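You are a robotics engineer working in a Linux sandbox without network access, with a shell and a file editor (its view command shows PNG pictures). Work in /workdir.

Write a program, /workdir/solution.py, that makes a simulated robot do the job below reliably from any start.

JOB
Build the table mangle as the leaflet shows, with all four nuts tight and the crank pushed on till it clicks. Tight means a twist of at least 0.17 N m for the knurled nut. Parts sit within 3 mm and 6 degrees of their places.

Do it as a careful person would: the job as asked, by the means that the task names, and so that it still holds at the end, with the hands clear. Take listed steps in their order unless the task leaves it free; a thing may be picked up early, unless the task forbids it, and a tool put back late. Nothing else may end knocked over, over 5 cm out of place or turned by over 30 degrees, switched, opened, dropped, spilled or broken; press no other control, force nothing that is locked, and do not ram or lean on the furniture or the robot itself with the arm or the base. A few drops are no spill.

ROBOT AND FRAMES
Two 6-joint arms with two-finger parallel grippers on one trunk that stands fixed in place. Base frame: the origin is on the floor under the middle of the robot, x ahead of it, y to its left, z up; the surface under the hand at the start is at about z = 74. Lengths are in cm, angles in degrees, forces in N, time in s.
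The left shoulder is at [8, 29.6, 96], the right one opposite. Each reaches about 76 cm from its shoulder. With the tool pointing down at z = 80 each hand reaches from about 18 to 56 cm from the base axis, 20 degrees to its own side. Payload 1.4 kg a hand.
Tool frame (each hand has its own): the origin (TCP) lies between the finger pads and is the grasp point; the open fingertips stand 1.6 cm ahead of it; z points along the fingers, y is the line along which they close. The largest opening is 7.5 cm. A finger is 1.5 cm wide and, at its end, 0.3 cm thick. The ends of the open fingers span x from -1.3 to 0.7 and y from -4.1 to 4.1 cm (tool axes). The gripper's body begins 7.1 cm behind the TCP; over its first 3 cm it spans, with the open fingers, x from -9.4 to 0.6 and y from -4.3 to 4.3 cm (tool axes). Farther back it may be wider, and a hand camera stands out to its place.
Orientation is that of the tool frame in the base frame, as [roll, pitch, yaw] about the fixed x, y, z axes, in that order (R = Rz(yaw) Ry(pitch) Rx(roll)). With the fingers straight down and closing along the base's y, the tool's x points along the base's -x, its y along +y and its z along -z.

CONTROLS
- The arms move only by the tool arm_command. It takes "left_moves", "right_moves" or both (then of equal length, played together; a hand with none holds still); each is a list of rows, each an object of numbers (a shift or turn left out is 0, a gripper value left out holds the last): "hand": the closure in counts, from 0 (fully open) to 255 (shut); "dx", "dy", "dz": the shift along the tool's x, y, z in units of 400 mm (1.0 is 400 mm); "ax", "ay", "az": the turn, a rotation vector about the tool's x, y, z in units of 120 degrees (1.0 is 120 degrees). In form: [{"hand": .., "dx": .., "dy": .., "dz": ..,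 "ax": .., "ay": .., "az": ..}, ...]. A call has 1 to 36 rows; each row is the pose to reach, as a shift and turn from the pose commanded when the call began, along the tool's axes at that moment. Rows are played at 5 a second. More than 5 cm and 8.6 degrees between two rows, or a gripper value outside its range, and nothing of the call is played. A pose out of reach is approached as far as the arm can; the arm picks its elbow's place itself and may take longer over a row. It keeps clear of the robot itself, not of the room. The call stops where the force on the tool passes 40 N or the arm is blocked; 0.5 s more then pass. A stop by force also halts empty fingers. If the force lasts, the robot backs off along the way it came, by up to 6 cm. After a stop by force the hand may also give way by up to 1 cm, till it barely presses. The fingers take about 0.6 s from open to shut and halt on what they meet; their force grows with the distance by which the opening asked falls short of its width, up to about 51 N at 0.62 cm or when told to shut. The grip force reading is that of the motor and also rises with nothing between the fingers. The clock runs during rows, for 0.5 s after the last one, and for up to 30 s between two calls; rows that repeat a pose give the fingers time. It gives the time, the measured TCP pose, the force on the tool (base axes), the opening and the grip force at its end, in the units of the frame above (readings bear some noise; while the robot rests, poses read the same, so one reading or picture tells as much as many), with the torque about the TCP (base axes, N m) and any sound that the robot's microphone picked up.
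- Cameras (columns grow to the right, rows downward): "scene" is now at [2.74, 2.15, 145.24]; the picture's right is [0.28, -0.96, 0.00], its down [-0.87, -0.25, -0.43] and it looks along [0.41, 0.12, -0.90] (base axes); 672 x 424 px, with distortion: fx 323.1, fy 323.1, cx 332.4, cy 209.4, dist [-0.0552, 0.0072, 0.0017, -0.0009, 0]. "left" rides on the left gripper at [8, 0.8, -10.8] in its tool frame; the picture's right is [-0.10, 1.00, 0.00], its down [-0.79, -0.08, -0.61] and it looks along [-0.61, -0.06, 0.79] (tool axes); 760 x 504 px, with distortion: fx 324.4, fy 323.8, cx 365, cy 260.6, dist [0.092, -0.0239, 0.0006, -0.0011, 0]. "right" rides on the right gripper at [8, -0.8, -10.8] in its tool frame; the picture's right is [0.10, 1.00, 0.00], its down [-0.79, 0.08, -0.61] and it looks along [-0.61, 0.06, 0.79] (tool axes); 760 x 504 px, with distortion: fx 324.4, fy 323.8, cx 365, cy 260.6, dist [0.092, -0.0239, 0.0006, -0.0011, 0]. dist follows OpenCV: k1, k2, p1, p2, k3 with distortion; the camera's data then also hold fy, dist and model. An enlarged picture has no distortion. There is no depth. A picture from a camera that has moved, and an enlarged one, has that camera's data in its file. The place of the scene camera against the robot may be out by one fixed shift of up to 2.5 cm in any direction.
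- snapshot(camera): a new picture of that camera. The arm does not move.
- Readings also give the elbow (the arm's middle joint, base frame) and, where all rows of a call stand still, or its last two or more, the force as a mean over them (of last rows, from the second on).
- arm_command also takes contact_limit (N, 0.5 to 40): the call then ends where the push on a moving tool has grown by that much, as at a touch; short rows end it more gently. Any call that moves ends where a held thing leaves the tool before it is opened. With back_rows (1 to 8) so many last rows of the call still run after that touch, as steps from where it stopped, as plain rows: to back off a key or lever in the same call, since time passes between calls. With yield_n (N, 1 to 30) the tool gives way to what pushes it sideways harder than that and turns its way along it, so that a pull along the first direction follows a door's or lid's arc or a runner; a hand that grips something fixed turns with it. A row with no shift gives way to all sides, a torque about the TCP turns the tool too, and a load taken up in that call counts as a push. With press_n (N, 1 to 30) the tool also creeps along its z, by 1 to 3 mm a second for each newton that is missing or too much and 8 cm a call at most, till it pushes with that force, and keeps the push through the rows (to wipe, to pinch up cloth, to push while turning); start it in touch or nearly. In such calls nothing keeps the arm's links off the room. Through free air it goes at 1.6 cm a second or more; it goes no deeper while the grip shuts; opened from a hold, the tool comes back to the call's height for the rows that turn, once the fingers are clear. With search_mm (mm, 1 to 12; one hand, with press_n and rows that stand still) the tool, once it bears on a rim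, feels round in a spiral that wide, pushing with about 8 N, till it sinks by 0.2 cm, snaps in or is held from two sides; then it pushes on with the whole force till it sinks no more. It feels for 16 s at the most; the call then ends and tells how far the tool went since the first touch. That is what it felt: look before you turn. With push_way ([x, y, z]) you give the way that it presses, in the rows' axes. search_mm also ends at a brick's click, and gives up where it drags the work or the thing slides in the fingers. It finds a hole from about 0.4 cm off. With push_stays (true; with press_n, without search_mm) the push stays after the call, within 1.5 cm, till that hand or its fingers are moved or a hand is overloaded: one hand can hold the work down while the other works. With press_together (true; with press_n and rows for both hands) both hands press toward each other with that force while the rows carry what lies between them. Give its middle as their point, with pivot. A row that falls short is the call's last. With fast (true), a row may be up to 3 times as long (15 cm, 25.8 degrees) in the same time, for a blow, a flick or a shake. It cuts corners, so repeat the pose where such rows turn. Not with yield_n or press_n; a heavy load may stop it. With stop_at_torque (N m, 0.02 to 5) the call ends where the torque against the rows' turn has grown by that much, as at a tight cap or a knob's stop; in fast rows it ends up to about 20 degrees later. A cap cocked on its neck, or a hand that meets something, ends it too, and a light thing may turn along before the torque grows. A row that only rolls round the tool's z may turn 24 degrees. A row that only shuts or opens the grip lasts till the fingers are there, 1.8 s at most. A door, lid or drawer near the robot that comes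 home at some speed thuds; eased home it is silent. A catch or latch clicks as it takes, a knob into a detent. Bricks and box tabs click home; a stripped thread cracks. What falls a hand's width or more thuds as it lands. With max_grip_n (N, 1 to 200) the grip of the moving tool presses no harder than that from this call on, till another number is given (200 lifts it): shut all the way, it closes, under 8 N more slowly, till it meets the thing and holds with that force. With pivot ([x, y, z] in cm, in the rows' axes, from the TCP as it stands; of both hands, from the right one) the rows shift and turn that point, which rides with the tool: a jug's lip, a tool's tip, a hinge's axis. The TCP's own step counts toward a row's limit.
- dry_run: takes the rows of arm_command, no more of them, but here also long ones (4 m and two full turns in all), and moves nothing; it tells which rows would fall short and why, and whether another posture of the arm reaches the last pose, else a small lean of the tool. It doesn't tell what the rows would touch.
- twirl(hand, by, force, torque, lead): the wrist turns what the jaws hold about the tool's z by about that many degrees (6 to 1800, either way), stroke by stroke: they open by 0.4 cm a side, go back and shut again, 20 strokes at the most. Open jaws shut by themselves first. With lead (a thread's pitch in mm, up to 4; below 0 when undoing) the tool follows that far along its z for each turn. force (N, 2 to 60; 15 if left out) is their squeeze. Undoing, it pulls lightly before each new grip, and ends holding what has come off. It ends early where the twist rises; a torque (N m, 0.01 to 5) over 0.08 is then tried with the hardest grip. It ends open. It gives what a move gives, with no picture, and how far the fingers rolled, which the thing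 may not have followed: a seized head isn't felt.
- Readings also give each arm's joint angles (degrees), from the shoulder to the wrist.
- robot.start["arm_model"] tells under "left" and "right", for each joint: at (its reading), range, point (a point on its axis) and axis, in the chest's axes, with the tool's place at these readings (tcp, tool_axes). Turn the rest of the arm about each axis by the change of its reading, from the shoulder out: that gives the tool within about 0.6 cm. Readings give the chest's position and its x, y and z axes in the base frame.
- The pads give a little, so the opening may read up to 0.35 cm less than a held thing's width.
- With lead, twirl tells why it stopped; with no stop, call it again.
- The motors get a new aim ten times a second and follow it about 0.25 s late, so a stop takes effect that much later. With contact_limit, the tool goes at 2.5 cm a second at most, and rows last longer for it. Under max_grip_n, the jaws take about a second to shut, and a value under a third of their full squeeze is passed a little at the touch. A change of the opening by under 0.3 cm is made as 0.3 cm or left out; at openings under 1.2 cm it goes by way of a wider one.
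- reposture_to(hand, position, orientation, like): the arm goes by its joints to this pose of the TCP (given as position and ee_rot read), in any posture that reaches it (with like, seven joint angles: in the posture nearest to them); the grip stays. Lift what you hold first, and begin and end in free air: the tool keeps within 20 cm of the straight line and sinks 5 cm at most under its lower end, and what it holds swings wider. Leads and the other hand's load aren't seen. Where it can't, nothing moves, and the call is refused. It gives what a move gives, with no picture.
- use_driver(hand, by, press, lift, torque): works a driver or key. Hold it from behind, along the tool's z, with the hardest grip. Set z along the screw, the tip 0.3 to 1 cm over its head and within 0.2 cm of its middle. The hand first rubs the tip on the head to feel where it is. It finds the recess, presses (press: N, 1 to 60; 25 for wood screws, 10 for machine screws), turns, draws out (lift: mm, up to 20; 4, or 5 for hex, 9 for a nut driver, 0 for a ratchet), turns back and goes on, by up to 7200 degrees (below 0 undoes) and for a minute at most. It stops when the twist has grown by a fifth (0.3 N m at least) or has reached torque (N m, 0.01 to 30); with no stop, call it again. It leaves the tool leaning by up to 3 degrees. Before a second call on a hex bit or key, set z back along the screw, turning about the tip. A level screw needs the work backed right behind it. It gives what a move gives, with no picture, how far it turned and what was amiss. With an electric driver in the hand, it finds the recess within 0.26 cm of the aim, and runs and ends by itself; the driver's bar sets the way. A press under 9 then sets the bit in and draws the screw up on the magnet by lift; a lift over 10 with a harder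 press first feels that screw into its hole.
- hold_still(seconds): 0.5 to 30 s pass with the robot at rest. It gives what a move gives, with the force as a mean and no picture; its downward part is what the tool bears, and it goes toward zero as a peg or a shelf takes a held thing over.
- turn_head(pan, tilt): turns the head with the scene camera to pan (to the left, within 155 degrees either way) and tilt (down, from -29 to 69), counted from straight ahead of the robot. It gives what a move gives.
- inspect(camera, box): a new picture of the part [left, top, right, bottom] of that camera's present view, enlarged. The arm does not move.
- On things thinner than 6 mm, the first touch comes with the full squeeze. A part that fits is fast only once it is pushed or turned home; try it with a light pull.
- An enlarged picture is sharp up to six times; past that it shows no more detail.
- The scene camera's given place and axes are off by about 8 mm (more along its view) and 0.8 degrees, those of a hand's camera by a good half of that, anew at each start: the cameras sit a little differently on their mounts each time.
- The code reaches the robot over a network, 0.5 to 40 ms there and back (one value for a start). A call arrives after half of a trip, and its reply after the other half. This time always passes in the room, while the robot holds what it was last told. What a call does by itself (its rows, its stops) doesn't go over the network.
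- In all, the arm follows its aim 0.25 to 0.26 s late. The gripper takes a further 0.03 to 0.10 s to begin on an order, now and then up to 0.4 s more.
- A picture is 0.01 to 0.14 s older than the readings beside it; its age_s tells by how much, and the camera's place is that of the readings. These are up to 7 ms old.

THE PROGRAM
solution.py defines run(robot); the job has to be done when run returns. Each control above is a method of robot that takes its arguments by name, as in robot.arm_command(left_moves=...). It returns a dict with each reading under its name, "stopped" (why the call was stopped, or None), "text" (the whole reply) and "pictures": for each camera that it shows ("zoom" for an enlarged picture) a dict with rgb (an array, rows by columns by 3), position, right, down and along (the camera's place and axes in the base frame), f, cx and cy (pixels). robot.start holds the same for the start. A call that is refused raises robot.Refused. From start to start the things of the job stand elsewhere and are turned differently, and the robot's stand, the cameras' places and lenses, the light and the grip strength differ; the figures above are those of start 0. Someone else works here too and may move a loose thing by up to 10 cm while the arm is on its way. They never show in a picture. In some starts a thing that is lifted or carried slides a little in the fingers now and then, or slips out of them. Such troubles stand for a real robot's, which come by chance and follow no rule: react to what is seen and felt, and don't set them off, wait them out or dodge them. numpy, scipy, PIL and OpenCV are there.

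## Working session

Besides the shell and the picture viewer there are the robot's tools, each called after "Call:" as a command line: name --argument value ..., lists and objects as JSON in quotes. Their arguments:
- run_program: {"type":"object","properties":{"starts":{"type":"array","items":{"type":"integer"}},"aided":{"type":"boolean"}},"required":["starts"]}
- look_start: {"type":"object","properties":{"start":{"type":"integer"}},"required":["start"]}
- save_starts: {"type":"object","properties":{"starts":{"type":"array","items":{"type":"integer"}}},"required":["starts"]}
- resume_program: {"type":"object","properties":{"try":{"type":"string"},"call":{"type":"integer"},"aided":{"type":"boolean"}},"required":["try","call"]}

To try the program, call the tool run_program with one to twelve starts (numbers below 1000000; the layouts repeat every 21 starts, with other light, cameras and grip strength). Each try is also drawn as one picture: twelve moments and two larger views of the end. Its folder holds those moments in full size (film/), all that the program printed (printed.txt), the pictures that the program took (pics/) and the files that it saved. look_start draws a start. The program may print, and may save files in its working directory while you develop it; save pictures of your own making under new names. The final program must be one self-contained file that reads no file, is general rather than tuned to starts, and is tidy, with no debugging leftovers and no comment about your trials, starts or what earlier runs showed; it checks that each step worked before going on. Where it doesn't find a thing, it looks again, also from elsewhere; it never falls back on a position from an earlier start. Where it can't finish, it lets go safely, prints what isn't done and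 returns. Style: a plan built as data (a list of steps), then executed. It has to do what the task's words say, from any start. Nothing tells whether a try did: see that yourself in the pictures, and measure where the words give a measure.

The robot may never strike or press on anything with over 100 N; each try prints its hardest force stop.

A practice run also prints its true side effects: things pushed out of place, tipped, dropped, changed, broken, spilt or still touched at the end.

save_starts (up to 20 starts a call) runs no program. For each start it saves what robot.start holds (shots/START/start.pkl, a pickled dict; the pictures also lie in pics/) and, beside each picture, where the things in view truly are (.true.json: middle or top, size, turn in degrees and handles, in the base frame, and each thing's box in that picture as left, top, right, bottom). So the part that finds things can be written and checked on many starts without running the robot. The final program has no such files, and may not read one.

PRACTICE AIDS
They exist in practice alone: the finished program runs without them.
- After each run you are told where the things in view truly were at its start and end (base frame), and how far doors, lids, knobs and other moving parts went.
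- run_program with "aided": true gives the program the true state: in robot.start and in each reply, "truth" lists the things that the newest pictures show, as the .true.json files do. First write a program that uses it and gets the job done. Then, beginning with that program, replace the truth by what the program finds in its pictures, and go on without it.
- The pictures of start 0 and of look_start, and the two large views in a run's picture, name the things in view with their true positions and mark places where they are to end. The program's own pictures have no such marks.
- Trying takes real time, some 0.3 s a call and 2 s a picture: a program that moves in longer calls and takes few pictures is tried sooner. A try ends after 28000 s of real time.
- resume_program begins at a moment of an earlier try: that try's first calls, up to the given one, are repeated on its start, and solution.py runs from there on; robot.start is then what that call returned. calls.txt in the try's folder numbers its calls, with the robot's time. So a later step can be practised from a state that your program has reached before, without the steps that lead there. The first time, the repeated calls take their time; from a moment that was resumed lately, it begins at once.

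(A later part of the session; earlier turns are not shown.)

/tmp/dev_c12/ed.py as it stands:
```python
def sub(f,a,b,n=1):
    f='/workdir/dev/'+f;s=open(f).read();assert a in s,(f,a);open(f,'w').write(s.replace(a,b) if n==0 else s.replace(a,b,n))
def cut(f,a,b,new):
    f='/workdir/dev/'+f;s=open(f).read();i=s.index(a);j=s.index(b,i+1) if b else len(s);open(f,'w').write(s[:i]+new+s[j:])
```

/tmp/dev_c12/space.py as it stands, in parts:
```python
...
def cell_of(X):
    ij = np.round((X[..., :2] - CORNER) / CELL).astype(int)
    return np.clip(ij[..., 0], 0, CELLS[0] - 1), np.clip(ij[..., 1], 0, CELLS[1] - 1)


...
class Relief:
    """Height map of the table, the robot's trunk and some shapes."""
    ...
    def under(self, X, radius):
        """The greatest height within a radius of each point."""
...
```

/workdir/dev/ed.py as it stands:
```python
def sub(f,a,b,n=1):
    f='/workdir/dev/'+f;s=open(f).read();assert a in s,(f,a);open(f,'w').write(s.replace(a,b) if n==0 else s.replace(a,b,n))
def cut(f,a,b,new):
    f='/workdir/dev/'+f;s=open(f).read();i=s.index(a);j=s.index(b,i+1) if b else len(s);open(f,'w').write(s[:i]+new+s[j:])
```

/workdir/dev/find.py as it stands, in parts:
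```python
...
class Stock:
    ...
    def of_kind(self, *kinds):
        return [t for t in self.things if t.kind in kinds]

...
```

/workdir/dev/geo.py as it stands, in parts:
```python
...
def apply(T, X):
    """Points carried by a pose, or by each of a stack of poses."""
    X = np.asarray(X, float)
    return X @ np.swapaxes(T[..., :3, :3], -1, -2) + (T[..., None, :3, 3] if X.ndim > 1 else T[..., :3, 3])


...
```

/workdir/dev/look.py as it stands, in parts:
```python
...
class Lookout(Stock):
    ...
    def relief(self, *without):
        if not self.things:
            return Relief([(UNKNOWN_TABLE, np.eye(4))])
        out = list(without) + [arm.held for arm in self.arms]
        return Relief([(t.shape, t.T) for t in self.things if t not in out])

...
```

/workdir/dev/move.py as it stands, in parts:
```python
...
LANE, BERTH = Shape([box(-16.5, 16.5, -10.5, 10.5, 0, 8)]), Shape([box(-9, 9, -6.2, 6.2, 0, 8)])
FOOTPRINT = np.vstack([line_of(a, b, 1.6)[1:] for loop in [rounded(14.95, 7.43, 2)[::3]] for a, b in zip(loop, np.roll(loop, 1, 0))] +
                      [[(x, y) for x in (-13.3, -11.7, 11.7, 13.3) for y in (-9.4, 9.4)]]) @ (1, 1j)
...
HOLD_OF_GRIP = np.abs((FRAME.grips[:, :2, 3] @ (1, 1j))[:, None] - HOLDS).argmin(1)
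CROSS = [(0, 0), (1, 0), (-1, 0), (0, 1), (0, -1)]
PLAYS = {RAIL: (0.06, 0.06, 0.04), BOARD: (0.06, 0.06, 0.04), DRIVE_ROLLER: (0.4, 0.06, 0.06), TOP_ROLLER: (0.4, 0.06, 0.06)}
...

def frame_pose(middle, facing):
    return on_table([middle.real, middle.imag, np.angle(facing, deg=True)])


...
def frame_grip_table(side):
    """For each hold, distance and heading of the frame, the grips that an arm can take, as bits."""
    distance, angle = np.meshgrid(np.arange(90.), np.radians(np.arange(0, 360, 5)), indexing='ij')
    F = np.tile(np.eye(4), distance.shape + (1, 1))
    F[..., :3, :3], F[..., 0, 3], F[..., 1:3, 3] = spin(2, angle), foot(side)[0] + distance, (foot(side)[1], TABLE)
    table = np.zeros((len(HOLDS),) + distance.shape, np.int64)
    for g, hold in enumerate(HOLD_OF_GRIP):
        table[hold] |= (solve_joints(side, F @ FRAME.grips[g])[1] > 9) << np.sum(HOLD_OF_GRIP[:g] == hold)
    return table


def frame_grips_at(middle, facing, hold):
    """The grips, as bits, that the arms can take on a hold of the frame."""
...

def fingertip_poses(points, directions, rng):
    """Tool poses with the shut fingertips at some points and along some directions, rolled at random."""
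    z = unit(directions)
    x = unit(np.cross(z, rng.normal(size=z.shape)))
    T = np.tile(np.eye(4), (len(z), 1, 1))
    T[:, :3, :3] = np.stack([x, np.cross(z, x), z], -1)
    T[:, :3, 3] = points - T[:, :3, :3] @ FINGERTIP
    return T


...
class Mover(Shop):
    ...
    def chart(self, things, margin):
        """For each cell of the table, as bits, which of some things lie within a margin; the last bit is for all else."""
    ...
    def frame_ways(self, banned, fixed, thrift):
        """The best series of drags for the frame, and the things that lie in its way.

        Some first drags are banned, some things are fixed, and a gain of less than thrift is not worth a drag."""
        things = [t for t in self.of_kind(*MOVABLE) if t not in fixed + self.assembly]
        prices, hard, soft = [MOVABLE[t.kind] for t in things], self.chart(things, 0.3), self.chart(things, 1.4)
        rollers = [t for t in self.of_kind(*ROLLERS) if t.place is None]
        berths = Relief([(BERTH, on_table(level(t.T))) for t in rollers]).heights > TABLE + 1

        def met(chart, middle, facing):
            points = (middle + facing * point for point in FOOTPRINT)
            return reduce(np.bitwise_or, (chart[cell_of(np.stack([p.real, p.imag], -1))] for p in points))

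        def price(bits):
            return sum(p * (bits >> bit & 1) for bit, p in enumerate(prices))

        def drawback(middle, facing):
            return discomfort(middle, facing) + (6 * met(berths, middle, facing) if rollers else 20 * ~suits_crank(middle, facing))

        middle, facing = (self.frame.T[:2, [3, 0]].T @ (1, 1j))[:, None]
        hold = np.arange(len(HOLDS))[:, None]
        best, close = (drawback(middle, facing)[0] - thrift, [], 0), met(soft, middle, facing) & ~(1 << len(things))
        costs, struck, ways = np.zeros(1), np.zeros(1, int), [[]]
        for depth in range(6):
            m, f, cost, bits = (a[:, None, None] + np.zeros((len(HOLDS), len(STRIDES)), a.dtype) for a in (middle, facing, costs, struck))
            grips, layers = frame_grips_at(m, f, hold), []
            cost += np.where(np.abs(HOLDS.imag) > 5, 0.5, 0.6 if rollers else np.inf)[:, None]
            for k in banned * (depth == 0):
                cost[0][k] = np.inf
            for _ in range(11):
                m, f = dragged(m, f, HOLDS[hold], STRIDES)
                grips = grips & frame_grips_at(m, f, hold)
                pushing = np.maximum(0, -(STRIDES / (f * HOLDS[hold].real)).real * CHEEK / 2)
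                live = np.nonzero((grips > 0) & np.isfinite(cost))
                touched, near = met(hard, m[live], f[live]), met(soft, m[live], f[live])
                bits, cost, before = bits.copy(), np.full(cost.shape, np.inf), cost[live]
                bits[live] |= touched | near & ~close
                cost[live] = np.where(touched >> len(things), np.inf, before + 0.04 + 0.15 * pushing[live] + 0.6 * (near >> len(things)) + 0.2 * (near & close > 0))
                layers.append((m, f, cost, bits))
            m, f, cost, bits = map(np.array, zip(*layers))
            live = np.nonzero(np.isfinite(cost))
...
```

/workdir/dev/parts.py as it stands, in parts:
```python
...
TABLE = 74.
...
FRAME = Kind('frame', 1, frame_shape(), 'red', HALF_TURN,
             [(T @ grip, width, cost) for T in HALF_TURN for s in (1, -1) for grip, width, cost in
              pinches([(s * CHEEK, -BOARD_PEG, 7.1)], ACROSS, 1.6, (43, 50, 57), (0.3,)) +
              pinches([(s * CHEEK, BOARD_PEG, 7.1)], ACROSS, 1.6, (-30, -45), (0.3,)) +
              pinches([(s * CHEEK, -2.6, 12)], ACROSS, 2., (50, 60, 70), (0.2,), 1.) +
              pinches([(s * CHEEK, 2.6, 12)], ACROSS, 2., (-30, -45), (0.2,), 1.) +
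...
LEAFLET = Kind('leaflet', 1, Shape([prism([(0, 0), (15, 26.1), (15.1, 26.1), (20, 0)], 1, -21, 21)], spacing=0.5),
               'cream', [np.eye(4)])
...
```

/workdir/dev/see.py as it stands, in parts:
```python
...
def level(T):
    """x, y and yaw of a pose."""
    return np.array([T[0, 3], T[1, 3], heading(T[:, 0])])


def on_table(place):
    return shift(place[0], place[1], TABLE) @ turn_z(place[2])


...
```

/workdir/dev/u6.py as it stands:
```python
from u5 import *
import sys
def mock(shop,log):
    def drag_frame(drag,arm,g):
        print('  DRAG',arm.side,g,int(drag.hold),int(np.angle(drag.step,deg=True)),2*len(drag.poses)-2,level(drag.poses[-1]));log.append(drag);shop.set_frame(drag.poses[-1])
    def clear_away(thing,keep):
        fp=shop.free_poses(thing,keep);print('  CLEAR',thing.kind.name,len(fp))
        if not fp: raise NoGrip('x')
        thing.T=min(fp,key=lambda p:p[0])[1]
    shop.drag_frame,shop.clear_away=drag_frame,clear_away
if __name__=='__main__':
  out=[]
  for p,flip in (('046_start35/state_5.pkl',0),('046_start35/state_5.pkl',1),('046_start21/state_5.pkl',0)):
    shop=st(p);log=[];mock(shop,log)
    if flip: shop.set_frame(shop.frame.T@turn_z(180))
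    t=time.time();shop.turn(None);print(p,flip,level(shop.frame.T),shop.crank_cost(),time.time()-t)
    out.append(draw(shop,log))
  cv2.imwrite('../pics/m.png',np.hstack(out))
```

View /workdir/pics/m.png

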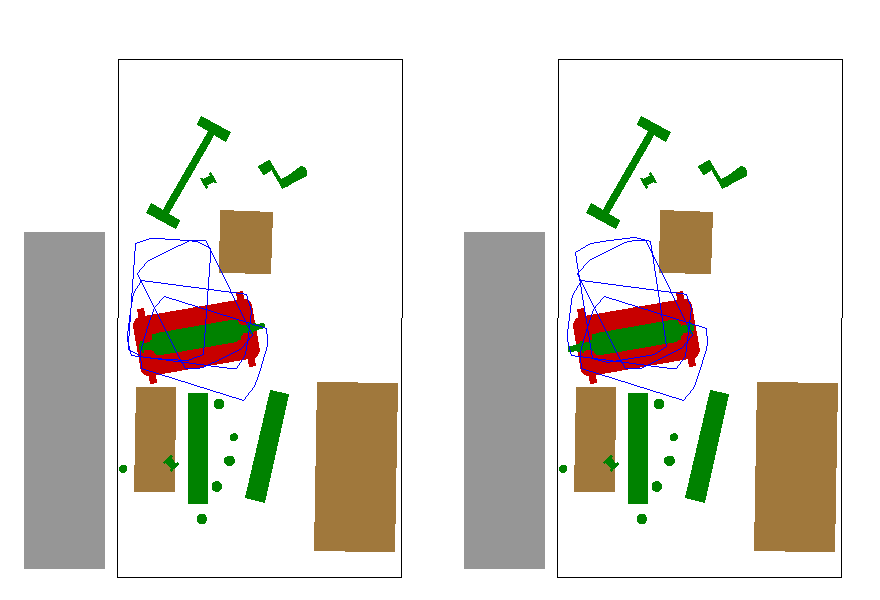

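```bash
cd /workdir/dev; export PYTHONPATH=.:$PYTHONPATH
python3 - <<'E'
from ed import *
sub('move.py','''CROSS = [''','''BIT_OF_GRIP = [np.sum(HOLD_OF_GRIP[:g] == hold) for g, hold in enumerate(HOLD_OF_GRIP)]
BACK_OF_HAND = np.array([[-7.5, 0, -9.5], [7.5, 0, -11.8], [-4.4, 0, -14], [-4.4, 0, -21]])
CROSS = [''')
sub('move.py',"> 9) << np.sum(HOLD_OF_GRIP[:g] == hold)","> 9) << BIT_OF_GRIP[g]")
sub('move.py','''def fingertip_poses(''','''def roomy_grips(relief, middle, facing):
    """The grips, as bits, with which a hand keeps clear of a relief. The second axis of the places counts the holds."""
    bits = np.zeros(middle.shape, np.int64)
    for hold, bit, points in zip(HOLD_OF_GRIP, BIT_OF_GRIP, apply(FRAME.grips, BACK_OF_HAND)):
        spots = middle[:, hold, :, None] + facing[:, hold, :, None] * (points[:, :2] @ (1, 1j))
        bits[:, hold] |= (relief.under(plane_points(spots), 3.) < TABLE + points[:, 2] - 2.5).all(-1) << bit
    return bits << 30 | bits


def fingertip_poses(''')
sub('move.py','''def frame_pose(''','''def plane_points(spots):
    return np.stack([spots.real, spots.imag], -1)


def frame_pose(''')
sub('move.py','''            points = (middle + facing * point for point in FOOTPRINT)
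            return reduce(np.bitwise_or, (chart[cell_of(np.stack([p.real, p.imag], -1))] for p in points))
''','''            return reduce(np.bitwise_or, (chart[cell_of(plane_points(middle + facing * point))] for point in FOOTPRINT))
''')
sub('move.py',"grips, layers = frame_grips_at(m, f, hold), []","grips, layers = frame_grips_at(m, f, hold) & roomy_grips(tall, m, f), []")
sub('move.py',"grips = grips & frame_grips_at(m, f, hold)\n","grips = grips & frame_grips_at(m, f, hold) & roomy_grips(tall, m, f)\n")
sub('move.py','''        berths = Relief([(BERTH, on_table(level(t.T))) for t in rollers]).heights > TABLE + 1
''','''        berths = Relief([(BERTH, on_table(level(t.T))) for t in rollers]).heights > TABLE + 1
        tall = Relief([(t.shape, t.T) for t in self.of_kind(LEAFLET)])
''')
E
rm -f ../pics/m.png; time timeout 560 python3 u6.py
```

```text
  CLEAR top rail 170
  DRAG left 17 6 90 12 [ 36.06  22.89 -12.86]
  DRAG right 0 3 -105 8 [ 36.78  17.55 -27.57]
  DRAG left 17 6 29 8 [ 39.75  19.75 -45.02]
  DRAG left 45 3 135 16 [ 33.73  31.53 -66.41]
  DRAG left 45 3 14 2 [ 34.64  32.11 -62.31]
  DRAG left 0 3 135 2 [ 34.02  33.48 -65.5 ]
  DRAG left 0 3 90 4 [ 34.21  37.46 -66.25]
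046_start35/state_5.pkl 0 [ 34.21  37.46 -66.25] 3.298964763868913 67.05508875846863
  DRAG right 42 2 105 12 [ 38.66  21.73 164.61]
  DRAG right 28 6 -105 8 [ 39.39  16.21 150.31]
  DRAG right 28 6 0 2 [ 40.6   15.7  154.06]
  DRAG right 42 2 59 8 [ 44.3   18.77 138.57]
  DRAG left 28 6 165 16 [ 36.83  23.35 106.16]
046_start35/state_5.pkl 1 [ 36.83  23.35 106.16] 1.739936138496386 60.47040271759033
  CLEAR knurled nut 420
  CLEAR spring 420
  DRAG left 42 2 0 12 [43.51 20.67 23.15]
  DRAG left 28 6 -45 10 [50.47 17.43 38.55]
  DRAG left 42 2 165 10 [46.12 18.96 60.35]
  DRAG left 42 2 180 4 [44.31 19.11 69.11]
  DRAG left 42 2 -165 8 [40.74 18.32 86.59]
046_start21/state_5.pkl 0 [40.74 18.32 86.59] 2.2901362492384774 50.318928241729736
real	3m1.212s
user	2m57.634s
sys	0m2.367s
```

```bash
cd /workdir; for r in 24 34 36; do echo == $r; tac runs/046_start$r/log.txt | awk '/STATE 24/{exit} {print}' | tac | grep TRUE | cut -d' ' -f4- | sed 's/tilt None//' | cut -c1-70 | tr '\n' ';'; echo; done; ls runs/046_start24; W=150 ./L 046_start34 1690 1760 ' (sided|room|rest|side|missing|small|frame|TRUE) ' | cut -c1-150 | head -50
```

```text
== 24
TRUE mangle frame [0.00 0.00 10.70] -180.00 tilt 0 [0.00 21.40];TRUE drip pan [0.00 0.00 2.40] -180.00 tilt 0 [1.40 3.40];TRUE drive roller [1.20 -0.03 8.20] 91.00 tilt 90 [5.60 10.70];TRUE top roller [-0.20 0.02 13.20] 90.00 tilt 90 [10.10 16.20];TRUE wooden bearing [-12.48 -0.10 6.70] 0.00 tilt 0 [5.60 7.80];TRUE brass bearing [-12.48 -0.10 15.60] 0.00 tilt 3 [13.50 17.80];TRUE coil spring [-12.39 -0.21 17.80] -12.00 tilt 3 [16.50 19.20];TRUE feed board [0.07 -6.95 9.00] 0.00 tilt 0 [8.40 9.60];TRUE wooden bearing [12.58 0.09 6.70] -180.00 tilt 0 [5.60 7.80];TRUE brass bearing [12.58 0.09 15.60] 0.00 tilt 3 [13.50 17.80];TRUE coil spring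 [12.57 -0.01 17.80] 111.00 tilt 3 [16.50 19.20];TRUE feed board [-0.17 6.96 9.00] -180.00 tilt 0 [8.40 9.60];TRUE top rail [0.00 0.00 21.20] -180.00 tilt 0 [19.30 23.10];TRUE knurled nut [-12.47 -2.91 20.90] -117.00 tilt 0 [20.10 21.70];TRUE knurled nut [12.48 3.01 20.90] -149.00 tilt 0 [20.10 21.70];TRUE knurled nut [12.47 -2.82 20.90] 143.00 tilt 0 [20.10 21.70];
== 34
TRUE mangle frame [0.00 0.00 10.70] 0.00 tilt 0 [0.00 21.40];TRUE drip pan [0.05 -0.09 2.40] -180.00 tilt 0 [1.40 3.40];TRUE drive roller [1.17 0.00 8.20] 90.00 tilt 90 [5.30 11.10];TRUE top roller [-0.17 -0.10 13.10] -90.00 tilt 90 [10.40 15.80];TRUE wooden bearing [-12.47 -0.03 6.70] 0.00 tilt 0 [5.60 7.80];TRUE brass bearing [12.52 -0.06 15.60] -180.00 tilt 1 [13.50 17.70];TRUE coil spring [12.43 -0.11 17.80] 84.00 tilt 1 [16.50 19.10];TRUE feed board [-0.14 7.03 9.00] 0.00 tilt 0 [8.40 9.60];TRUE wooden bearing [12.55 0.08 6.70] -180.00 tilt 0 [5.60 7.80];TRUE brass bearing [-12.50 -0.16 15.60] 0.00 tilt 0 [13.50 17.70];TRUE coil spring [-12.55 -0.08 17.80] -173.00 tilt 0 [16.50 19.10];TRUE feed board [0.06 -7.08 9.00] 0.00 tilt 0 [8.40 9.60];TRUE top rail [-0.09 -0.05 21.20] -180.00 tilt 0 [19.30 23.10];TRUE knurled nut [12.47 2.94 20.90] 23.00 tilt 0 [20.10 21.70];TRUE knurled nut [-12.56 2.84 20.90] -86.00 tilt 0 [20.10 21.70];TRUE knurled nut [-12.55 -2.99 20.90] 33.00 tilt 0 [20.10 21.70];
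== 36
TRUE mangle frame [0.00 0.00 10.70] 0.00 tilt 0 [0.00 21.40];TRUE drip pan [0.05 -0.08 2.40] 179.00 tilt 0 [1.40 3.40];TRUE drive roller [1.30 -0.01 8.20] -91.00 tilt 90 [5.50 10.80];TRUE top roller [-0.14 0.03 13.20] 90.00 tilt 90 [10.00 16.30];TRUE wooden bearing [-12.40 0.03 6.70] -180.00 tilt 0 [5.60 7.80];TRUE brass bearing [-12.40 0.03 15.70] 0.00 tilt 0 [13.50 17.80];TRUE coil spring [12.54 -0.06 17.90] -10.00 tilt 0 [16.60 19.20];TRUE feed board [-0.04 -7.10 9.00] -180.00 tilt 0 [8.40 9.60];TRUE wooden bearing [12.59 -0.15 6.70] -180.00 tilt 0 [5.60 7.80];TRUE brass bearing [12.59 -0.15 15.70] 0.00 tilt 0 [13.60 17.80];TRUE coil spring [-12.40 0.03 17.90] 128.00 tilt 0 [16.60 19.20];TRUE feed board [0.10 7.02 9.00] -180.00 tilt 0 [8.40 9.60];TRUE top rail [0.05 -0.08 21.20] 0.00 tilt 0 [19.30 23.10];TRUE knurled nut [-12.49 -2.85 20.90] -164.00 tilt 0 [20.10 21.70];TRUE knurled nut [12.51 -3.03 20.90] 30.00 tilt 0 [20.10 21.70];TRUE knurled nut [12.54 2.77 20.90] -33.00 tilt 0 [20.10 21.70];
calls.txt
dbg
film
film.png
log.txt
pics
printed.txt
rec.pkl
solution.py
state_0.pkl
state_1.pkl
state_10.pkl
state_11.pkl
state_12.pkl
state_13.pkl
state_14.pkl
state_15.pkl
state_16.pkl
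state_17.pkl
state_18.pkl
state_19.pkl
state_2.pkl
state_20.pkl
state_21.pkl
state_22.pkl
state_23.pkl
state_24.pkl
state_3.pkl
state_4.pkl
state_5.pkl
state_6.pkl
state_7.pkl
state_8.pkl
state_9.pkl
state_map.pkl
c1691 refine feed board .77 [.06 -.07 -.04] .54 #465
c1691 confirm feed board .80 .88
c1695 nudged [-15.17 .19 .50] [2.70 -.20 2.20]
c1696 TROUBLE no grip is to be had on the feed board
c1711 small
c1711 legs feed board 1 5.65 right leans 24.95 24.77 [48.09 -19.35 74.46] [32.16 19.07 83.10]
c1715 refine feed board .85 [.02 -.07 -.11] .08 #467
c1715 confirm feed board .86 .68
c1718 refine feed board .84 [.01 0 -.04] .27 #468
c1720 gripped feed board 4.71 59.80 [-.04 .10 -.13 -.17 -.16 .27]
c1725 held feed board .84 [-.09 -.01 -.04 .17 6.64 .08] #469
c1726 held feed board .76 [0 0 -.10 .26 6.64 -.02] #472
c1726   ERR feed board [-.36 .42 -1.18] tilt 2.01 [0, 3]
c1726 align feed board 10.07 2.24 [1.77 -.84 10.43 .26 1.03 -1.17] 
c1728 TROUBLE the right arm does not get where it is sent
c1730 REPLY arm_command {} t: 3270.4 | right hand out of reach, approached as far as the arm can: row 2 (row 2: the arm can't take that pose from this
c1732 held feed board .83 [-.10 -.01 -.10 .29 7.93 .37] #475
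c1732 TROUBLE a straight move leaves the reach of the arm
c1736 held feed board .80 [-.21 -.01 -.02 .22 8.68 .12] #476
c1739 legs feed board 1 4.93 right leans 15.00 14.54 [52.00 0 74.60] [31.86 18.52 82.88]
c1742 refine feed board .88 [.28 -.20 -.16] .17 #477
c1742 confirm feed board .89 .76
c1745 refine feed board .86 [-.06 .05 -.06] .12 #478
c1747 gripped feed board 4.72 60.30 [0 -.05 -.01 .25 .18 .03]
c1748 TROUBLE no free way for the right arm
c1751 held feed board .84 [-.18 0 .06 -.13 -.04 -.19] #479
c1754 legs feed board 1 8.93 right leans 15.00 14.54 [52.00 -8.00 74.60] [31.86 18.52 82.88]
c1757 refine feed board .87 [.06 .01 -.18] .42 #480
c1757 confirm feed board .88 .76
c1760 refine feed board .87 [-.07 .01 -.05] .13 #481
```

```bash
cd /workdir; for r in 24 34 36; do echo == $r; awk '/STEP 21/{on=1} on' runs/046_start$r/log.txt | grep -E ' (float|swing|verify|STEP|TROUBLE|poke|crank) ' | cut -c1-100| sed 's/-0\./-./g; s/ 0\./ ./g' | tr '\n' ';'; echo; done; W=130 ./L 046_start34 1748 1830 ' (sided|room|rest|side|missing|small|frame|TRUE|refine|confirm|held|gripped) ' | head -24; grep -E 'stopped' runs/046_start34/log.txt | cut -c1-30,60-200 | grep -v -e contact_limit -e stop_at_torque | head -12
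```

```text
== 24
c1328 STEP 21 fit crank;c1328 nudge crank 2.50 left [-14.00 .00 .00] [-.43 -.20 .99] [0.41 .72 -.56];c1333 refine crank .59 [-.05 -.23 .13] .91 #431;c1333 confirm crank .33 1.00;c1339 TROUBLE no grip is to be had on the crank;c1354 large crank .56 .56 .56 .32;c1354 legs crank 2 14.65 left leans 35.04 35.00 [48.11 73.86 75.46] [47.10 7.51 75.28];c1358 refine crank .63 [-.12 -.00 .01] .84 #433;c1358 confirm crank .66 1.00;c1361 refine crank .67 [0.05 -.12 -.03] .09 #434;c1363 gripped crank 2.49 55.80 [0.03 .01 -.09 .16 -.06 -.14];c1369 held crank .70 [0.01 .01 .09 .03 .27 .11] #435;c1372 legs crank 1 1.22 right leans 10.00 10.02 [47.00 2.00 75.28] [43.44 15.96 82.21];c1381 refine crank .53 [0.42 -.39 .12] .35 #436;c1381 confirm crank .31 1.00;c1384 refine crank .48 [0.05 -.13 -.08] .17 #437;c1386 gripped crank 2.50 56.50 [0.15 -.03 -.04 -.08 .09 .13];c1390 held crank .49 [-.05 .00 .04 -.07 .21 -.21] #438;c1391 held crank .43 [-.20 .01 .35 .12 -.96 .10] #441;c1391 align crank 4.06 .37 [3.76 .30 .09 -.52 .49 .40] sag [0.04 -.14 .12 -.37 .24 -.06];c1394 held crank .43 [-.19 .00 .33 -.06 -1.37 .25] #444;c1394 held crank .47 [-.08 .01 .12 -.09 -.25 -.10] #445;c1395 align crank 2.45 .22 [2.49 -.25 .12 -.17 .03 -.89] sag [0.01 -.16 .04 -.31 .22 .13];c1398 held crank .43 [-.19 .00 .33 -.05 -1.36 .27] #448;c1398 held crank .46 [-.09 .01 .14 -.08 -.34 -.05] #449;c1399 align crank 2.45 .14 [2.49 .02 .02 .57 .35 .79] sag [0.05 -.14 .05 -.20 .26 .10];c1404 held crank .49 [-.05 .01 .04 -.10 .35 -.14] #452;c1405 held crank .39 [-.20 .00 .35 .20 -.59 .09] #455;c1405 align crank 3.36 .18 [3.17 .06 -.08 .12 .35 -.17] sag [0.06 -.12 .07 -.17 .31 .15];c1408 held crank .42 [-.19 -.00 .33 .01 -1.21 .32] #458;c1408 held crank .48 [-.08 .00 .10 -.09 -.03 -.04] #459;c1409 align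 crank 2.45 .28 [2.59 -.19 .25 -.12 -.25 -.63] sag [0.05 -.20 .03 -.01 .36 .18;c1412 held crank .42 [-.19 -.00 .33 .00 -1.16 .33] #462;c1412 held crank .48 [-.08 .00 .10 -.09 .01 -.02] #463;c1413 align crank 2.45 .18 [2.47 .11 .06 .20 .56 .69] sag [0.07 -.19 .04 -.02 .38 .20];c1416 held crank .43 [-.18 -.00 .33 -.00 -1.22 .33] #466;c1416 held crank .47 [-.08 .00 .09 -.07 .07 -.02] #467;c1417 align crank 2.45 .21 [2.37 -.21 -.08 -.25 -.11 .14] sag [0.06 -.18 .03 .02 .27 .25];c1420 held crank .42 [-.19 -.00 .33 .00 -1.15 .37] #470;c1420 held crank .47 [-.07 .00 .10 -.09 .02 .02] #471;c1421 align crank 2.45 .08 [2.38 .11 -.08 -.05 .01 -.09] sag [0.06 -.15 .06 -.02 .29 .22];c1445 held crank .49 [-.03 -.00 .00 -.07 .61 .01] #474;c1446 held crank .32 [-.19 .00 .34 .11 -.18 .03] #477;c1446 align crank 3.41 .20 [3.20 .39 -.08 .23 .30 .38] sag [0.10 -.06 .02 .04 .55 .39];c1449 held crank .42 [-.17 -.01 .30 .08 -.92 .43] #480;c1449 held crank .50 [-.03 -.00 -.00 -.05 .62 -.01] #481;c1450 align crank 2.45 .23 [2.40 -.37 .18 .10 -.34 .01] sag [0.05 -.11 -.10 .09 .29 .23];c1453 held crank .42 [-.17 -.01 .29 .06 -.89 .44] #484;c1453 held crank .49 [-.04 -.00 .02 -.03 .53 .03] #485;c1454 align crank 2.45 .10 [2.41 .04 -.11 -.49 -.38 -.18] sag [0.06 -.11 -.10 .07 .35 .14;c1460 held crank .39 [-.18 -.05 .21 -.18 -.06 .13] #488;c1460 held crank .47 [-.03 .00 -.01 -.07 .73 -.09] #489;c1465 fitted crank .45 [1.08 .06 .01 .01 2.58 -.40] #494;c1465 verify .45 (1.14 .19 2.61);c1467 STEP 22 click crank;c1467 poke right .40 [-1.00 .09 -.03] [-.07 -.89 -.45] 2.00;c1496 fitted crank .48 [-.17 -.07 .08 -.00 -.06 -.64] #498;c1496 verify .48 (-.15 .15 .64);c1498 STEP 23 centre drive roller;c1504 float .61 [-.33 .01 8.21] #501;c1504 float .59 [-.30 -.02 13.14] #502;c1504 poke left 1.51 [0.78 .54 -.30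] [0.31 .08 .95] .33;c1526 float .68 [-.16 .01 8.22] #506;c1526 float .76 [-.08 -.02 13.14] #507;c1528 STEP 24 hang crank;c1532 fitted crank .52 [-.02 -.01 .06 .00 -.25 1.43] #510;c1532 swing 8.58;c1532 poke right 7.66 [-.81 -.13 -.58] [0.50 .36 -.79] .85;c1556 fitted crank .51 [-.04 -.10 .04 -.00 -.17 -.11] #514;c1556 swing 8.22;c1556 poke right 5.90 [-.85 -.11 -.52] [0.41 .48 -.77] .97;c1580 fitted crank .41 [0.07 -.12 .08 -.00 .06 .17] #518;c1580 swing -7.33;c1580 poke left 1.29 [-.04 .91 -.42] [-.99 -.10 -.11] .73;c1596 fitted crank .46 [-.04 -.14 .05 .00 -.05 .94] #522;c1596 swing -.71;
== 34
c1840 STEP 21 fit crank;c1840 legs crank 2 19.68 left leans 45.11 45.00 [60.10 60.83 75.30] [49.10 -13.49 75.28];c1844 refine crank .66 [-.30 -.25 -.01] 1.01 #512;c1844 confirm crank .68 1.00;c1847 refine crank .71 [0.05 -.10 -.04] .05 #513;c1849 gripped crank 2.50 60.80 [-.04 -.01 -.07 .18 -.17 -.05];c1855 held crank .68 [0.07 .01 .12 .06 .04 .08] #514;c1858 legs crank 1 2.66 right leans 10.00 10.04 [49.00 -19.00 75.28] [29.96 2.29 82.23];c1866 refine crank .55 [0.17 -.45 .11] .37 #515;c1866 confirm crank .31 1.00;c1869 refine crank .54 [0.01 -.04 -.02] .09 #516;c1871 gripped crank 2.51 59.50 [-.07 -.10 -.08 -.12 .15 .03];c1872 TROUBLE no free way for the right arm;c1876 held crank .46 [0.06 .01 .15 .02 -.23 -.45] #517;c1879 legs crank 1 4.29 right leans 30.00 30.04 [48.00 -20.00 75.28] [29.96 2.29 82.23];c1882 refine crank .55 [-.07 .23 .02] 1.24 #518;c1882 confirm crank .35 1.00;c1885 refine crank .54 [-.02 -.01 -.06] .12 #519;c1887 gripped crank 2.50 59.80 [0.05 .04 .08 -.00 -.09 .06];c1888 TROUBLE no free way for the right arm;c1891 held crank .58 [-.03 .00 -.10 -.04 .31 -.10] #520;c1894 legs crank 1 5.22 right leans 10.00 10.05 [49.00 -19.00 75.28] [29.96 2.29 82.23];c1897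 refine crank .53 [-.03 -.18 .05] .32 #521;c1897 confirm crank .36 1.00;c1900 refine crank .50 [-.04 -.04 -.01] .21 #522;c1902 gripped crank 2.50 59.70 [-.03 .09 -.09 -.14 -.11 .20];c1906 held crank .50 [0.11 .00 -.02 -.01 .53 -.11] #523;c1907 held crank .42 [-.20 -.03 .53 .28 -1.90 .70] #526;c1907 align crank 4.15 .56 [3.89 -.06 .24 1.00 1.52 1.74] sag [-.00 -.11 -.15 .52 .33 .34];c1910 held crank .43 [-.18 -.05 .50 .32 -1.39 .76] #529;c1910 held crank .51 [0.07 -.00 .06 .08 .52 .08] #530;c1911 align crank 2.45 .24 [2.48 -.11 .06 .59 -.52 -.75] sag [-.02 -.15 -.14 .76 .24 .21;c1914 held crank .42 [-.18 -.05 .50 .32 -1.44 .75] #533;c1914 held crank .50 [0.06 -.01 .08 .08 .39 .09] #534;c1915 align crank 2.45 .28 [2.57 .05 -.03 .13 -.51 -1.35] sag [-.02 -.16 -.14 .79 .33 .13;c1918 held crank .42 [-.18 -.05 .50 .33 -1.42 .74] #537;c1918 held crank .50 [0.07 -.00 .06 .07 .52 .05] #538;c1919 align crank 2.45 .07 [2.47 .14 -.02 -.04 -.34 -.29] sag [-.00 -.19 -.12 .79 .41 .0;c1923 held crank .50 [0.10 -.00 .01 .04 .26 -.08] #541;c1924 held crank .41 [-.12 -.02 .43 .23 -1.72 .44] #544;c1924 align crank 3.30 .45 [3.04 .10 -.01 -.27 .15 2.24] sag [-.01 -.19 -.12 .77 .37 .06];c1927 held crank .43 [-.12 -.04 .44 .28 -1.60 .53] #547;c1927 held crank .50 [0.07 -.01 .06 .11 .17 -.00] #548;c1928 align crank 2.45 .23 [2.40 -.16 .10 -.10 .14 .08] sag [-.04 -.16 -.11 .71 .15 .14];c1931 held crank .44 [-.12 -.04 .43 .28 -1.59 .52] #551;c1931 held crank .51 [0.07 -.00 .07 .08 .07 .01] #552;c1932 align crank 2.45 .04 [2.51 .04 .03 -.18 .00 .12] sag [-.04 -.16 -.10 .70 .15 .14];c1956 held crank .48 [0.08 -.00 .07 .08 -1.41 -.07] #555;c1957 held crank .42 [-.10 -.01 .43 .23 -3.08 .30] #558;c1957 align crank 3.36 .36 [3.29 .25 -.01 .08 -.05 1.31] sag [0.01 -.20 -.14 .82 .17 .07];c1960 held crank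 .43 [-.09 -.03 .44 .36 -2.91 .44] #561;c1960 held crank .49 [0.08 -.00 .07 .10 -1.15 -.05] #562;c1961 align crank 2.45 .18 [2.46 -.08 .07 -.10 .01 -.21] sag [0.01 -.20 -.14 .81 .13 .07];c1964 held crank .42 [-.09 -.03 .44 .35 -2.94 .44] #565;c1964 held crank .49 [0.08 -.00 .07 .08 -1.20 -.05] #566;c1965 align crank 2.45 .06 [2.46 .08 .08 -.14 -.18 -.19] sag [0.00 -.20 -.14 .80 .18 .06];c1986 held crank .46 [0.08 -.00 .06 .11 -1.60 -.11] #569;c1987 held crank .42 [-.09 -.01 .42 .27 -3.38 .22] #572;c1987 align crank 3.36 .24 [3.36 .59 .07 -.06 .38 .63] sag [-.01 -.21 -.13 .76 .32 -.03];c1990 held crank .43 [-.08 -.03 .42 .41 -3.10 .40] #575;c1990 held crank .49 [0.08 -.00 .07 .09 -1.42 -.05] #576;c1991 align crank 2.45 .21 [2.42 -.10 -.01 -.02 -.04 -1.00] sag [-.03 -.19 -.14 .76 .17 -0;c1994 held crank .43 [-.08 -.03 .42 .41 -3.06 .39] #579;c1994 held crank .50 [0.09 -.00 .06 .07 -1.37 -.07] #580;c1995 align crank 2.45 .08 [2.39 .05 .03 -.17 -.16 .19] sag [-.04 -.19 -.14 .75 .23 -.05;c2016 held crank .47 [0.09 .00 .07 .06 -2.29 -.11] #583;c2017 held crank .41 [-.09 -.00 .45 .07 -3.84 .01] #586;c2017 align crank 3.35 .26 [3.30 .17 -.19 -.40 -.04 1.36] sag [-.06 -.15 -.15 .53 .23 .09;c2020 held crank .43 [-.07 -.02 .44 .36 -3.84 .44] #589;c2020 held crank .48 [0.10 -.00 .07 .05 -2.06 -.05] #590;c2021 align crank 2.45 .26 [2.44 -.18 .08 .02 .12 -.29] sag [-.07 -.15 -.15 .50 .14 .07];c2024 held crank .42 [-.07 -.02 .44 .36 -4.05 .42] #593;c2024 held crank .47 [0.09 -.00 .07 .06 -2.14 -.05] #594;c2025 align crank 2.45 .12 [2.50 .07 .09 -.07 -.32 .15] sag [-.06 -.16 -.16 .53 .19 .07];c2041 held crank .41 [-.05 .00 .39 .37 -3.62 .39] #597;c2041 held crank .46 [0.09 -.00 .06 .08 -1.94 -.10] #598;c2046 fitted crank .27 [-.22 -.09 -.19 .00 .60 -.13] #603;c2046 verify .27 (-.20 .26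 .61);c2053 fitted crank .37 [1.13 -.10 -.04 .00 .52 -.14] #606;c2053 verify .37 (1.14 .14 .54);c2057 fitted crank .50 [1.20 -.01 -.02 -.09 5.97 1.77] #609;c2057 verify .50 (1.33 .47 6.22);c2059 STEP 22 click crank;c2059 poke right 1.74 [-.84 -.33 -.43] [-.04 -.75 .66] 2.00;c2089 fitted crank .44 [-.15 -.10 .04 .01 -1.16 .77] #613;c2089 verify .44 (-.00 .14 1.39);c2091 STEP 23 centre drive roller;c2097 float .63 [-.32 .02 8.21] #616;c2097 float .70 [-.27 -.02 13.14] #617;c2097 poke left 2.34 [0.68 .59 -.43] [-.17 .69 .70] .32;c2119 float .71 [-.22 .01 8.22] #621;c2119 float .79 [-.15 -.02 13.14] #622;c2119 poke left 2.27 [0.68 .59 -.44] [0.09 .53 .84] .37;c2141 float .67 [-.16 .01 8.22] #626;c2141 float .74 [-.09 -.01 13.14] #627;c2143 STEP 24 hang crank;c2148 fitted crank .50 [-.06 -.01 -.02 .00 .47 -.67] #630;c2148 swing 2.31;
== 36
c1446 STEP 21 fit crank;c1446 nudge crank 1.27 left [-13.52 -3.62 .00] [-.34 -.55 .97] [0.31 .65 -.69];c1450 refine crank .59 [0.08 -.21 .16] .35 #474;c1450 confirm crank .22 1.00;c1450 TROUBLE the crank is no longer where it was;c1465 large crank .38 .38 .31 .21;c1465 nudge crank 1.22 left [-13.52 -3.62 .00] [-.18 -.20 .72] [0.72 -.02 -.70];c1469 refine crank .64 [-.30 .21 -.19] .41 #476;c1469 confirm crank .71 1.00;c1474 TROUBLE no grip is to be had on the crank;c1487 large crank .33 .33 .33 .25;c1487 legs crank 1 9.70 left leans 5.06 5.17 [41.86 70.35 75.48] [34.10 12.30 82.20];c1491 refine crank .53 [0.24 .08 .11] .19 #478;c1491 confirm crank .40 1.00;c1494 refine crank .45 [0.13 -.04 -.20] .81 #479;c1496 gripped crank 2.50 52.90 [-.09 .01 -.14 -.06 -.18 -.39];c1501 held crank .42 [0.18 .00 .09 -.06 -.50 -.09] #480;c1502 held crank .43 [0.05 -.03 .25 .03 -1.33 .04] #483;c1502 align crank 4.69 .57 [4.28 .04 -.40 -.82 .47 2.38] sag [-.13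 .33 .03 -.60 -.39 .53];c1505 held crank .39 [0.07 -.05 .24 -.05 -1.25 -.01] #486;c1505 held crank .41 [0.18 .01 .07 -.04 -.21 -.13] #487;c1506 align crank 2.45 .41 [2.51 .06 -.03 .34 .05 -2.29] sag [-.13 .33 .04 -.60 -.40 .49];c1509 held crank .39 [0.08 -.05 .23 -.08 -1.26 -.02] #490;c1509 held crank .42 [0.19 .01 .07 -.05 -.31 -.15] #491;c1510 align crank 2.45 .21 [2.28 -.03 .07 -.07 -.38 .62] sag [-.13 .32 .04 -.61 -.34 .44;c1513 held crank .39 [0.08 -.05 .23 -.08 -1.28 -.01] #494;c1513 held crank .42 [0.19 .01 .06 -.07 -.16 -.12] #495;c1514 align crank 2.45 .17 [2.47 .01 .03 .05 -.09 -.64] sag [-.13 .32 .05 -.60 -.37 .43];c1517 held crank .39 [0.08 -.05 .24 -.06 -1.24 -.03] #498;c1517 held crank .41 [0.19 .01 .05 -.07 -.09 -.14] #499;c1518 align crank 2.45 .27 [2.34 -.10 -.07 -.27 -.24 1.62] sag [-.13 .32 .05 -.61 -.37 .4;c1521 held crank .39 [0.07 -.05 .23 -.10 -1.27 .01] #502;c1521 held crank .41 [0.18 .01 .07 -.06 -.20 -.15] #503;c1522 align crank 2.45 .25 [2.46 .01 -.07 .12 -.12 -1.19] sag [-.13 .33 .05 -.62 -.38 .39;c1528 held crank .41 [0.09 -.02 .17 .15 -.14 -.03] #506;c1528 held crank .44 [0.18 .00 .08 -.01 -.10 -.17] #507;c1533 fitted crank .49 [0.51 -.01 .09 -.03 2.98 1.03] #512;c1533 verify .49 (0.58 .15 3.15);c1535 STEP 22 click crank;c1535 poke left 1.91 [-.86 .24 -.46] [-.34 -.93 .15] 2.00;c1561 fitted crank .52 [-.20 -.08 .06 .01 -1.21 .83] #516;c1561 verify .52 (-.05 .16 1.46);c1563 STEP 23 centre drive roller;c1569 float .65 [-.37 .01 8.21] #519;c1569 float .75 [-.29 -.03 13.13] #520;c1569 poke left 3.00 [0.35 .90 -.27] [0.77 -.11 .62] .37;c1592 float .57 [-.06 -.01 8.18] #524;c1592 float .57 [-.03 -.01 13.12] #525;c1594 STEP 24 hang crank;c1599 fitted crank .48 [0.03 -.03 .07 .00 .22 -.20] #528;c1599 swing 9.73;c1599 poke right 1.23 [-.33 -.88 -.34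] [0.92 -.21 -.34] .97;c1627 fitted crank .49 [0.03 .05 -.06 .01 .43 -2.02] #532;c1627 swing -1.19;
c1748 TROUBLE no free way for the right arm
c1754 legs feed board 1 8.93 right leans 15.00 14.54 [52.00 -8.00 74.60] [31.86 18.52 82.88]
c1763 TROUBLE no free way for the right arm
c1769 legs feed board 1 12.93 right leans 15.00 14.54 [55.00 -7.00 74.60] [31.86 18.52 82.88]
c1778 TROUBLE no free way for the right arm
c1784 legs feed board 2 13.50 right leans 20 20 [56.00 -8.00 74.60] [50 4.00 74.00]
c1800 legs feed board 1 2.68 left leans 5.00 5.46 [50 4.00 74.60] [31.87 18.50 82.18]
c1819   ERR feed board [.05 -.02 .07] tilt 1.75 [0, 2]
c1819 align feed board 8.72 1.07 [.66 -.23 8.68 1.10 -.86 .52] 
c1825   ERR feed board [-.03 .03 -.03] tilt .14 [0, 0]
c1825 align feed board 2.70 .21 [-.06 -.11 2.58 .06 -.16 .14] 
c1829   ERR feed board [-.03 .05 0] tilt .21 [0, 0]
c1829 align feed board 1.85 .13 [-.01 -.17 1.81 -.30 -.21 -.03] 
c1830 lower .95 [.10 .04 1.01 -.02 -.21 -.04] [.70 -.30 -.30]
c494 REPLY arm_command {} t: 1hardest at 42 N | stopped in row 16 (left hand): the force on the tool passed its limit at 42 N (the readings are from after the stop); the c
c513 REPLY arm_command {} t: 1hardest at 42 N | stopped in row 14 (left hand): the force on the tool passed its limit at 41 N (the readings are from after the stop); the c
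c532 REPLY arm_command {} t: 1hardest at 42 N | stopped in row 12 (left hand): the force on the tool passed its limit at 41 N (the readings are from after the stop); the c
c627 REPLY arm_command {} t: 1hardest at 43 N | stopped in row 15 (left hand): the force on the tool passed its limit at 43 N (the readings are from after the stop); the c
c646 REPLY arm_command {} t: 1hardest at 43 N | stopped in row 9 (left hand): the force on the tool passed its limit at 42 N (the readings are from after the stop); the co
c665 REPLY arm_command {} t: 1hardest at 43 N | stopped in row 9 (left hand): the force on the tool passed its limit at 42 N (the readings are from after the stop); the co
c684 REPLY arm_command {} t: 1hardest at 43 N | stopped in row 9 (left hand): the force on the tool passed its limit at 43 N (the readings are from after the stop); the co
c703 REPLY arm_command {} t: 1hardest at 43 N | stopped in row 9 (left hand): the force on the tool passed its limit at 42 N (the readings are from after the stop); the co
c722 REPLY arm_command {} t: 1hardest at 45 N | stopped in row 8 (left hand): the force on the tool passed its limit at 45 N (the readings are from after the stop); the co
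c741 REPLY arm_command {} t: 1 hardest at 45 N | stopped in row 10 (left hand): the force on the tool passed its limit at 43 N (the readings are from after the stop); the 
c1254 REPLY arm_command {'max_e': 0.18} t: 2158.1 | stops so far: 10, the hardest at 45 N | stopped in row 11 (left hand): the torque grew by the amount asked; the command
c1302 REPLY arm_command {'max_e': 0.18} t: 2336.2 | stops so far: 10, the hardest at 45 N | stopped in row 17 (left hand): the torque grew by the amount asked; the command
```

View /workdir/runs/046_start24/film.png

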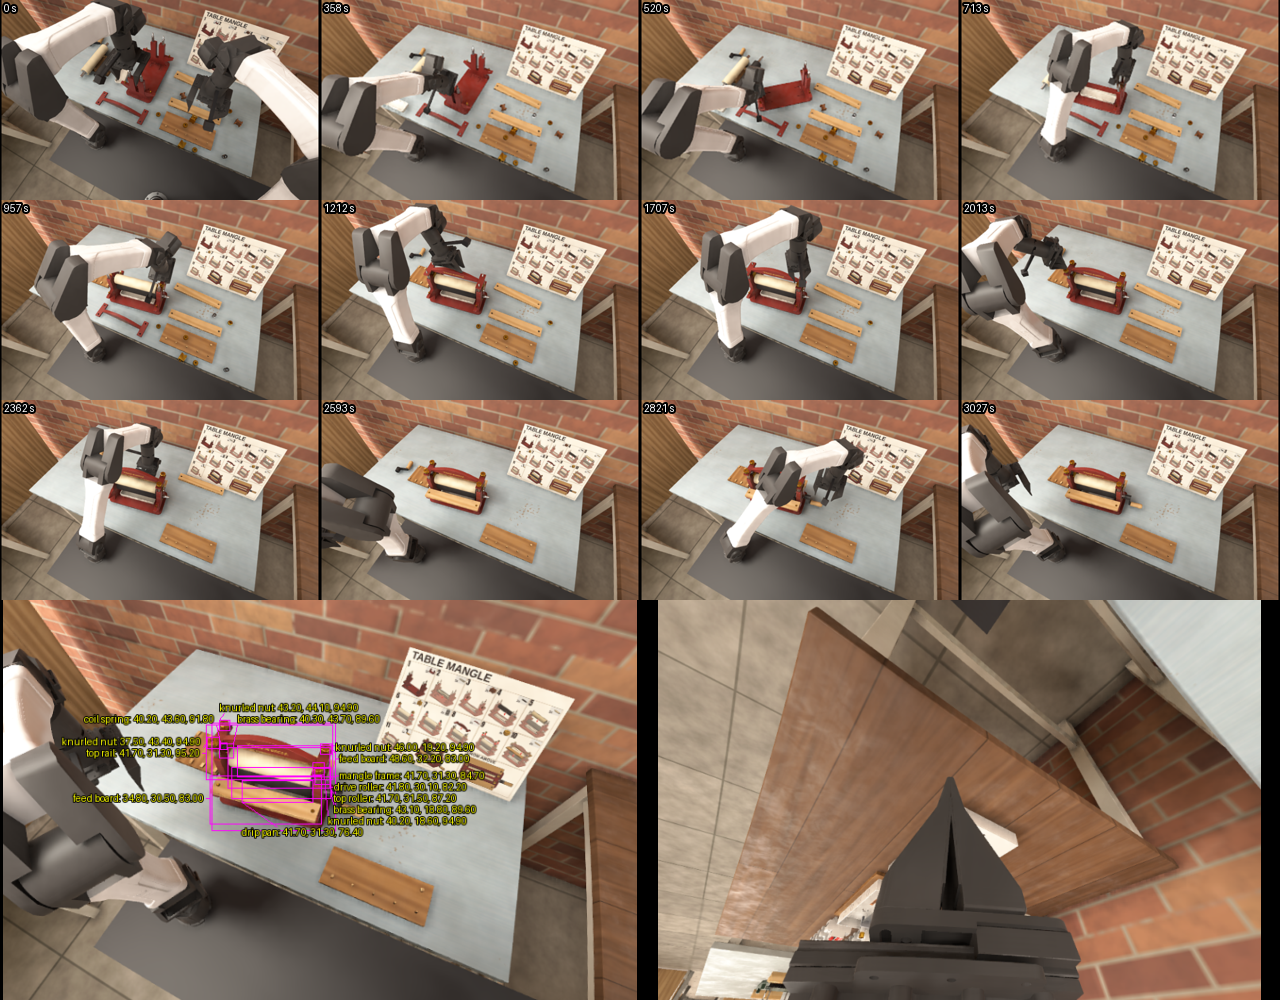

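```bash
cd /workdir; W=140 ./L 046_start34 476 535 ' (sided|room|rest|side|missing|small|frame|TRUE|refine|confirm|held) ' | head -24;  W=140 ./L 046_start34 535 790 ' (sided|room|rest|side|missing|small|frame|TRUE|refine|confirm|held|gripped|REPLY|align|ERR|lower) ' | head -30
```

```text
c483 ways 1.34 1
c483 way [(2, -90, 2)] []
c494 REPLY arm_command {} t: 1027.6 | stops so far: 1, the hardest at 42 N | stopped in row 16 (left hand): the force on the tool passed its
c502 ways 1.34 1
c502 way [(2, -90, 2)] []
c513 REPLY arm_command {} t: 1057.5 | stops so far: 2, the hardest at 42 N | stopped in row 14 (left hand): the force on the tool passed its
c521 ways 1.33 1
c521 way [(2, -90, 2)] []
c532 REPLY arm_command {} t: 1087.3 | stops so far: 3, the hardest at 42 N | stopped in row 12 (left hand): the force on the tool passed its
c540 ways 1.33 1
c540 way [(2, -90, 2)] []
c559 ways 1.33 1
c559 way [(2, -90, 2)] []
c578 ways 1.33 1
c578 way [(2, -90, 2)] []
c597 ways 1.33 1
c597 way [(2, -90, 2)] []
c616 ways 1.35 1
c616 way [(2, -75, 2)] []
c635 ways 1.36 1
c635 way [(2, -75, 2)] []
c654 ways 1.36 1
c654 way [(2, -75, 2)] []
c673 ways 1.36 1
c673 way [(2, -75, 2)] []
c692 ways 1.36 1
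c692 way [(2, -75, 2)] []
c711 ways 1.36 1
c711 way [(2, -75, 2)] []
c730 ways 1.36 1
c730 way [(2, -75, 2)] []
c749 ways 1.29 0
c749 way [] []
c749 crank end [38.03 15.71 58.87] [2.54 0 20 .88] 23.42
c749 crank end [38.03 15.71 -121.13] [1.55 0 .34 .98] 2.87
c750 STATE 0 t=1441 real=2186
c750 STEP 1 fit drip pan
c750 legs drip pan 1 .61 left leans .05 0 [36.43 60.23 75.00] [38.03 15.71 75.40]
c773 rock [-.48 .25 1.87 8.35 3.84 -.50] [.07 .86 -1.10]
```

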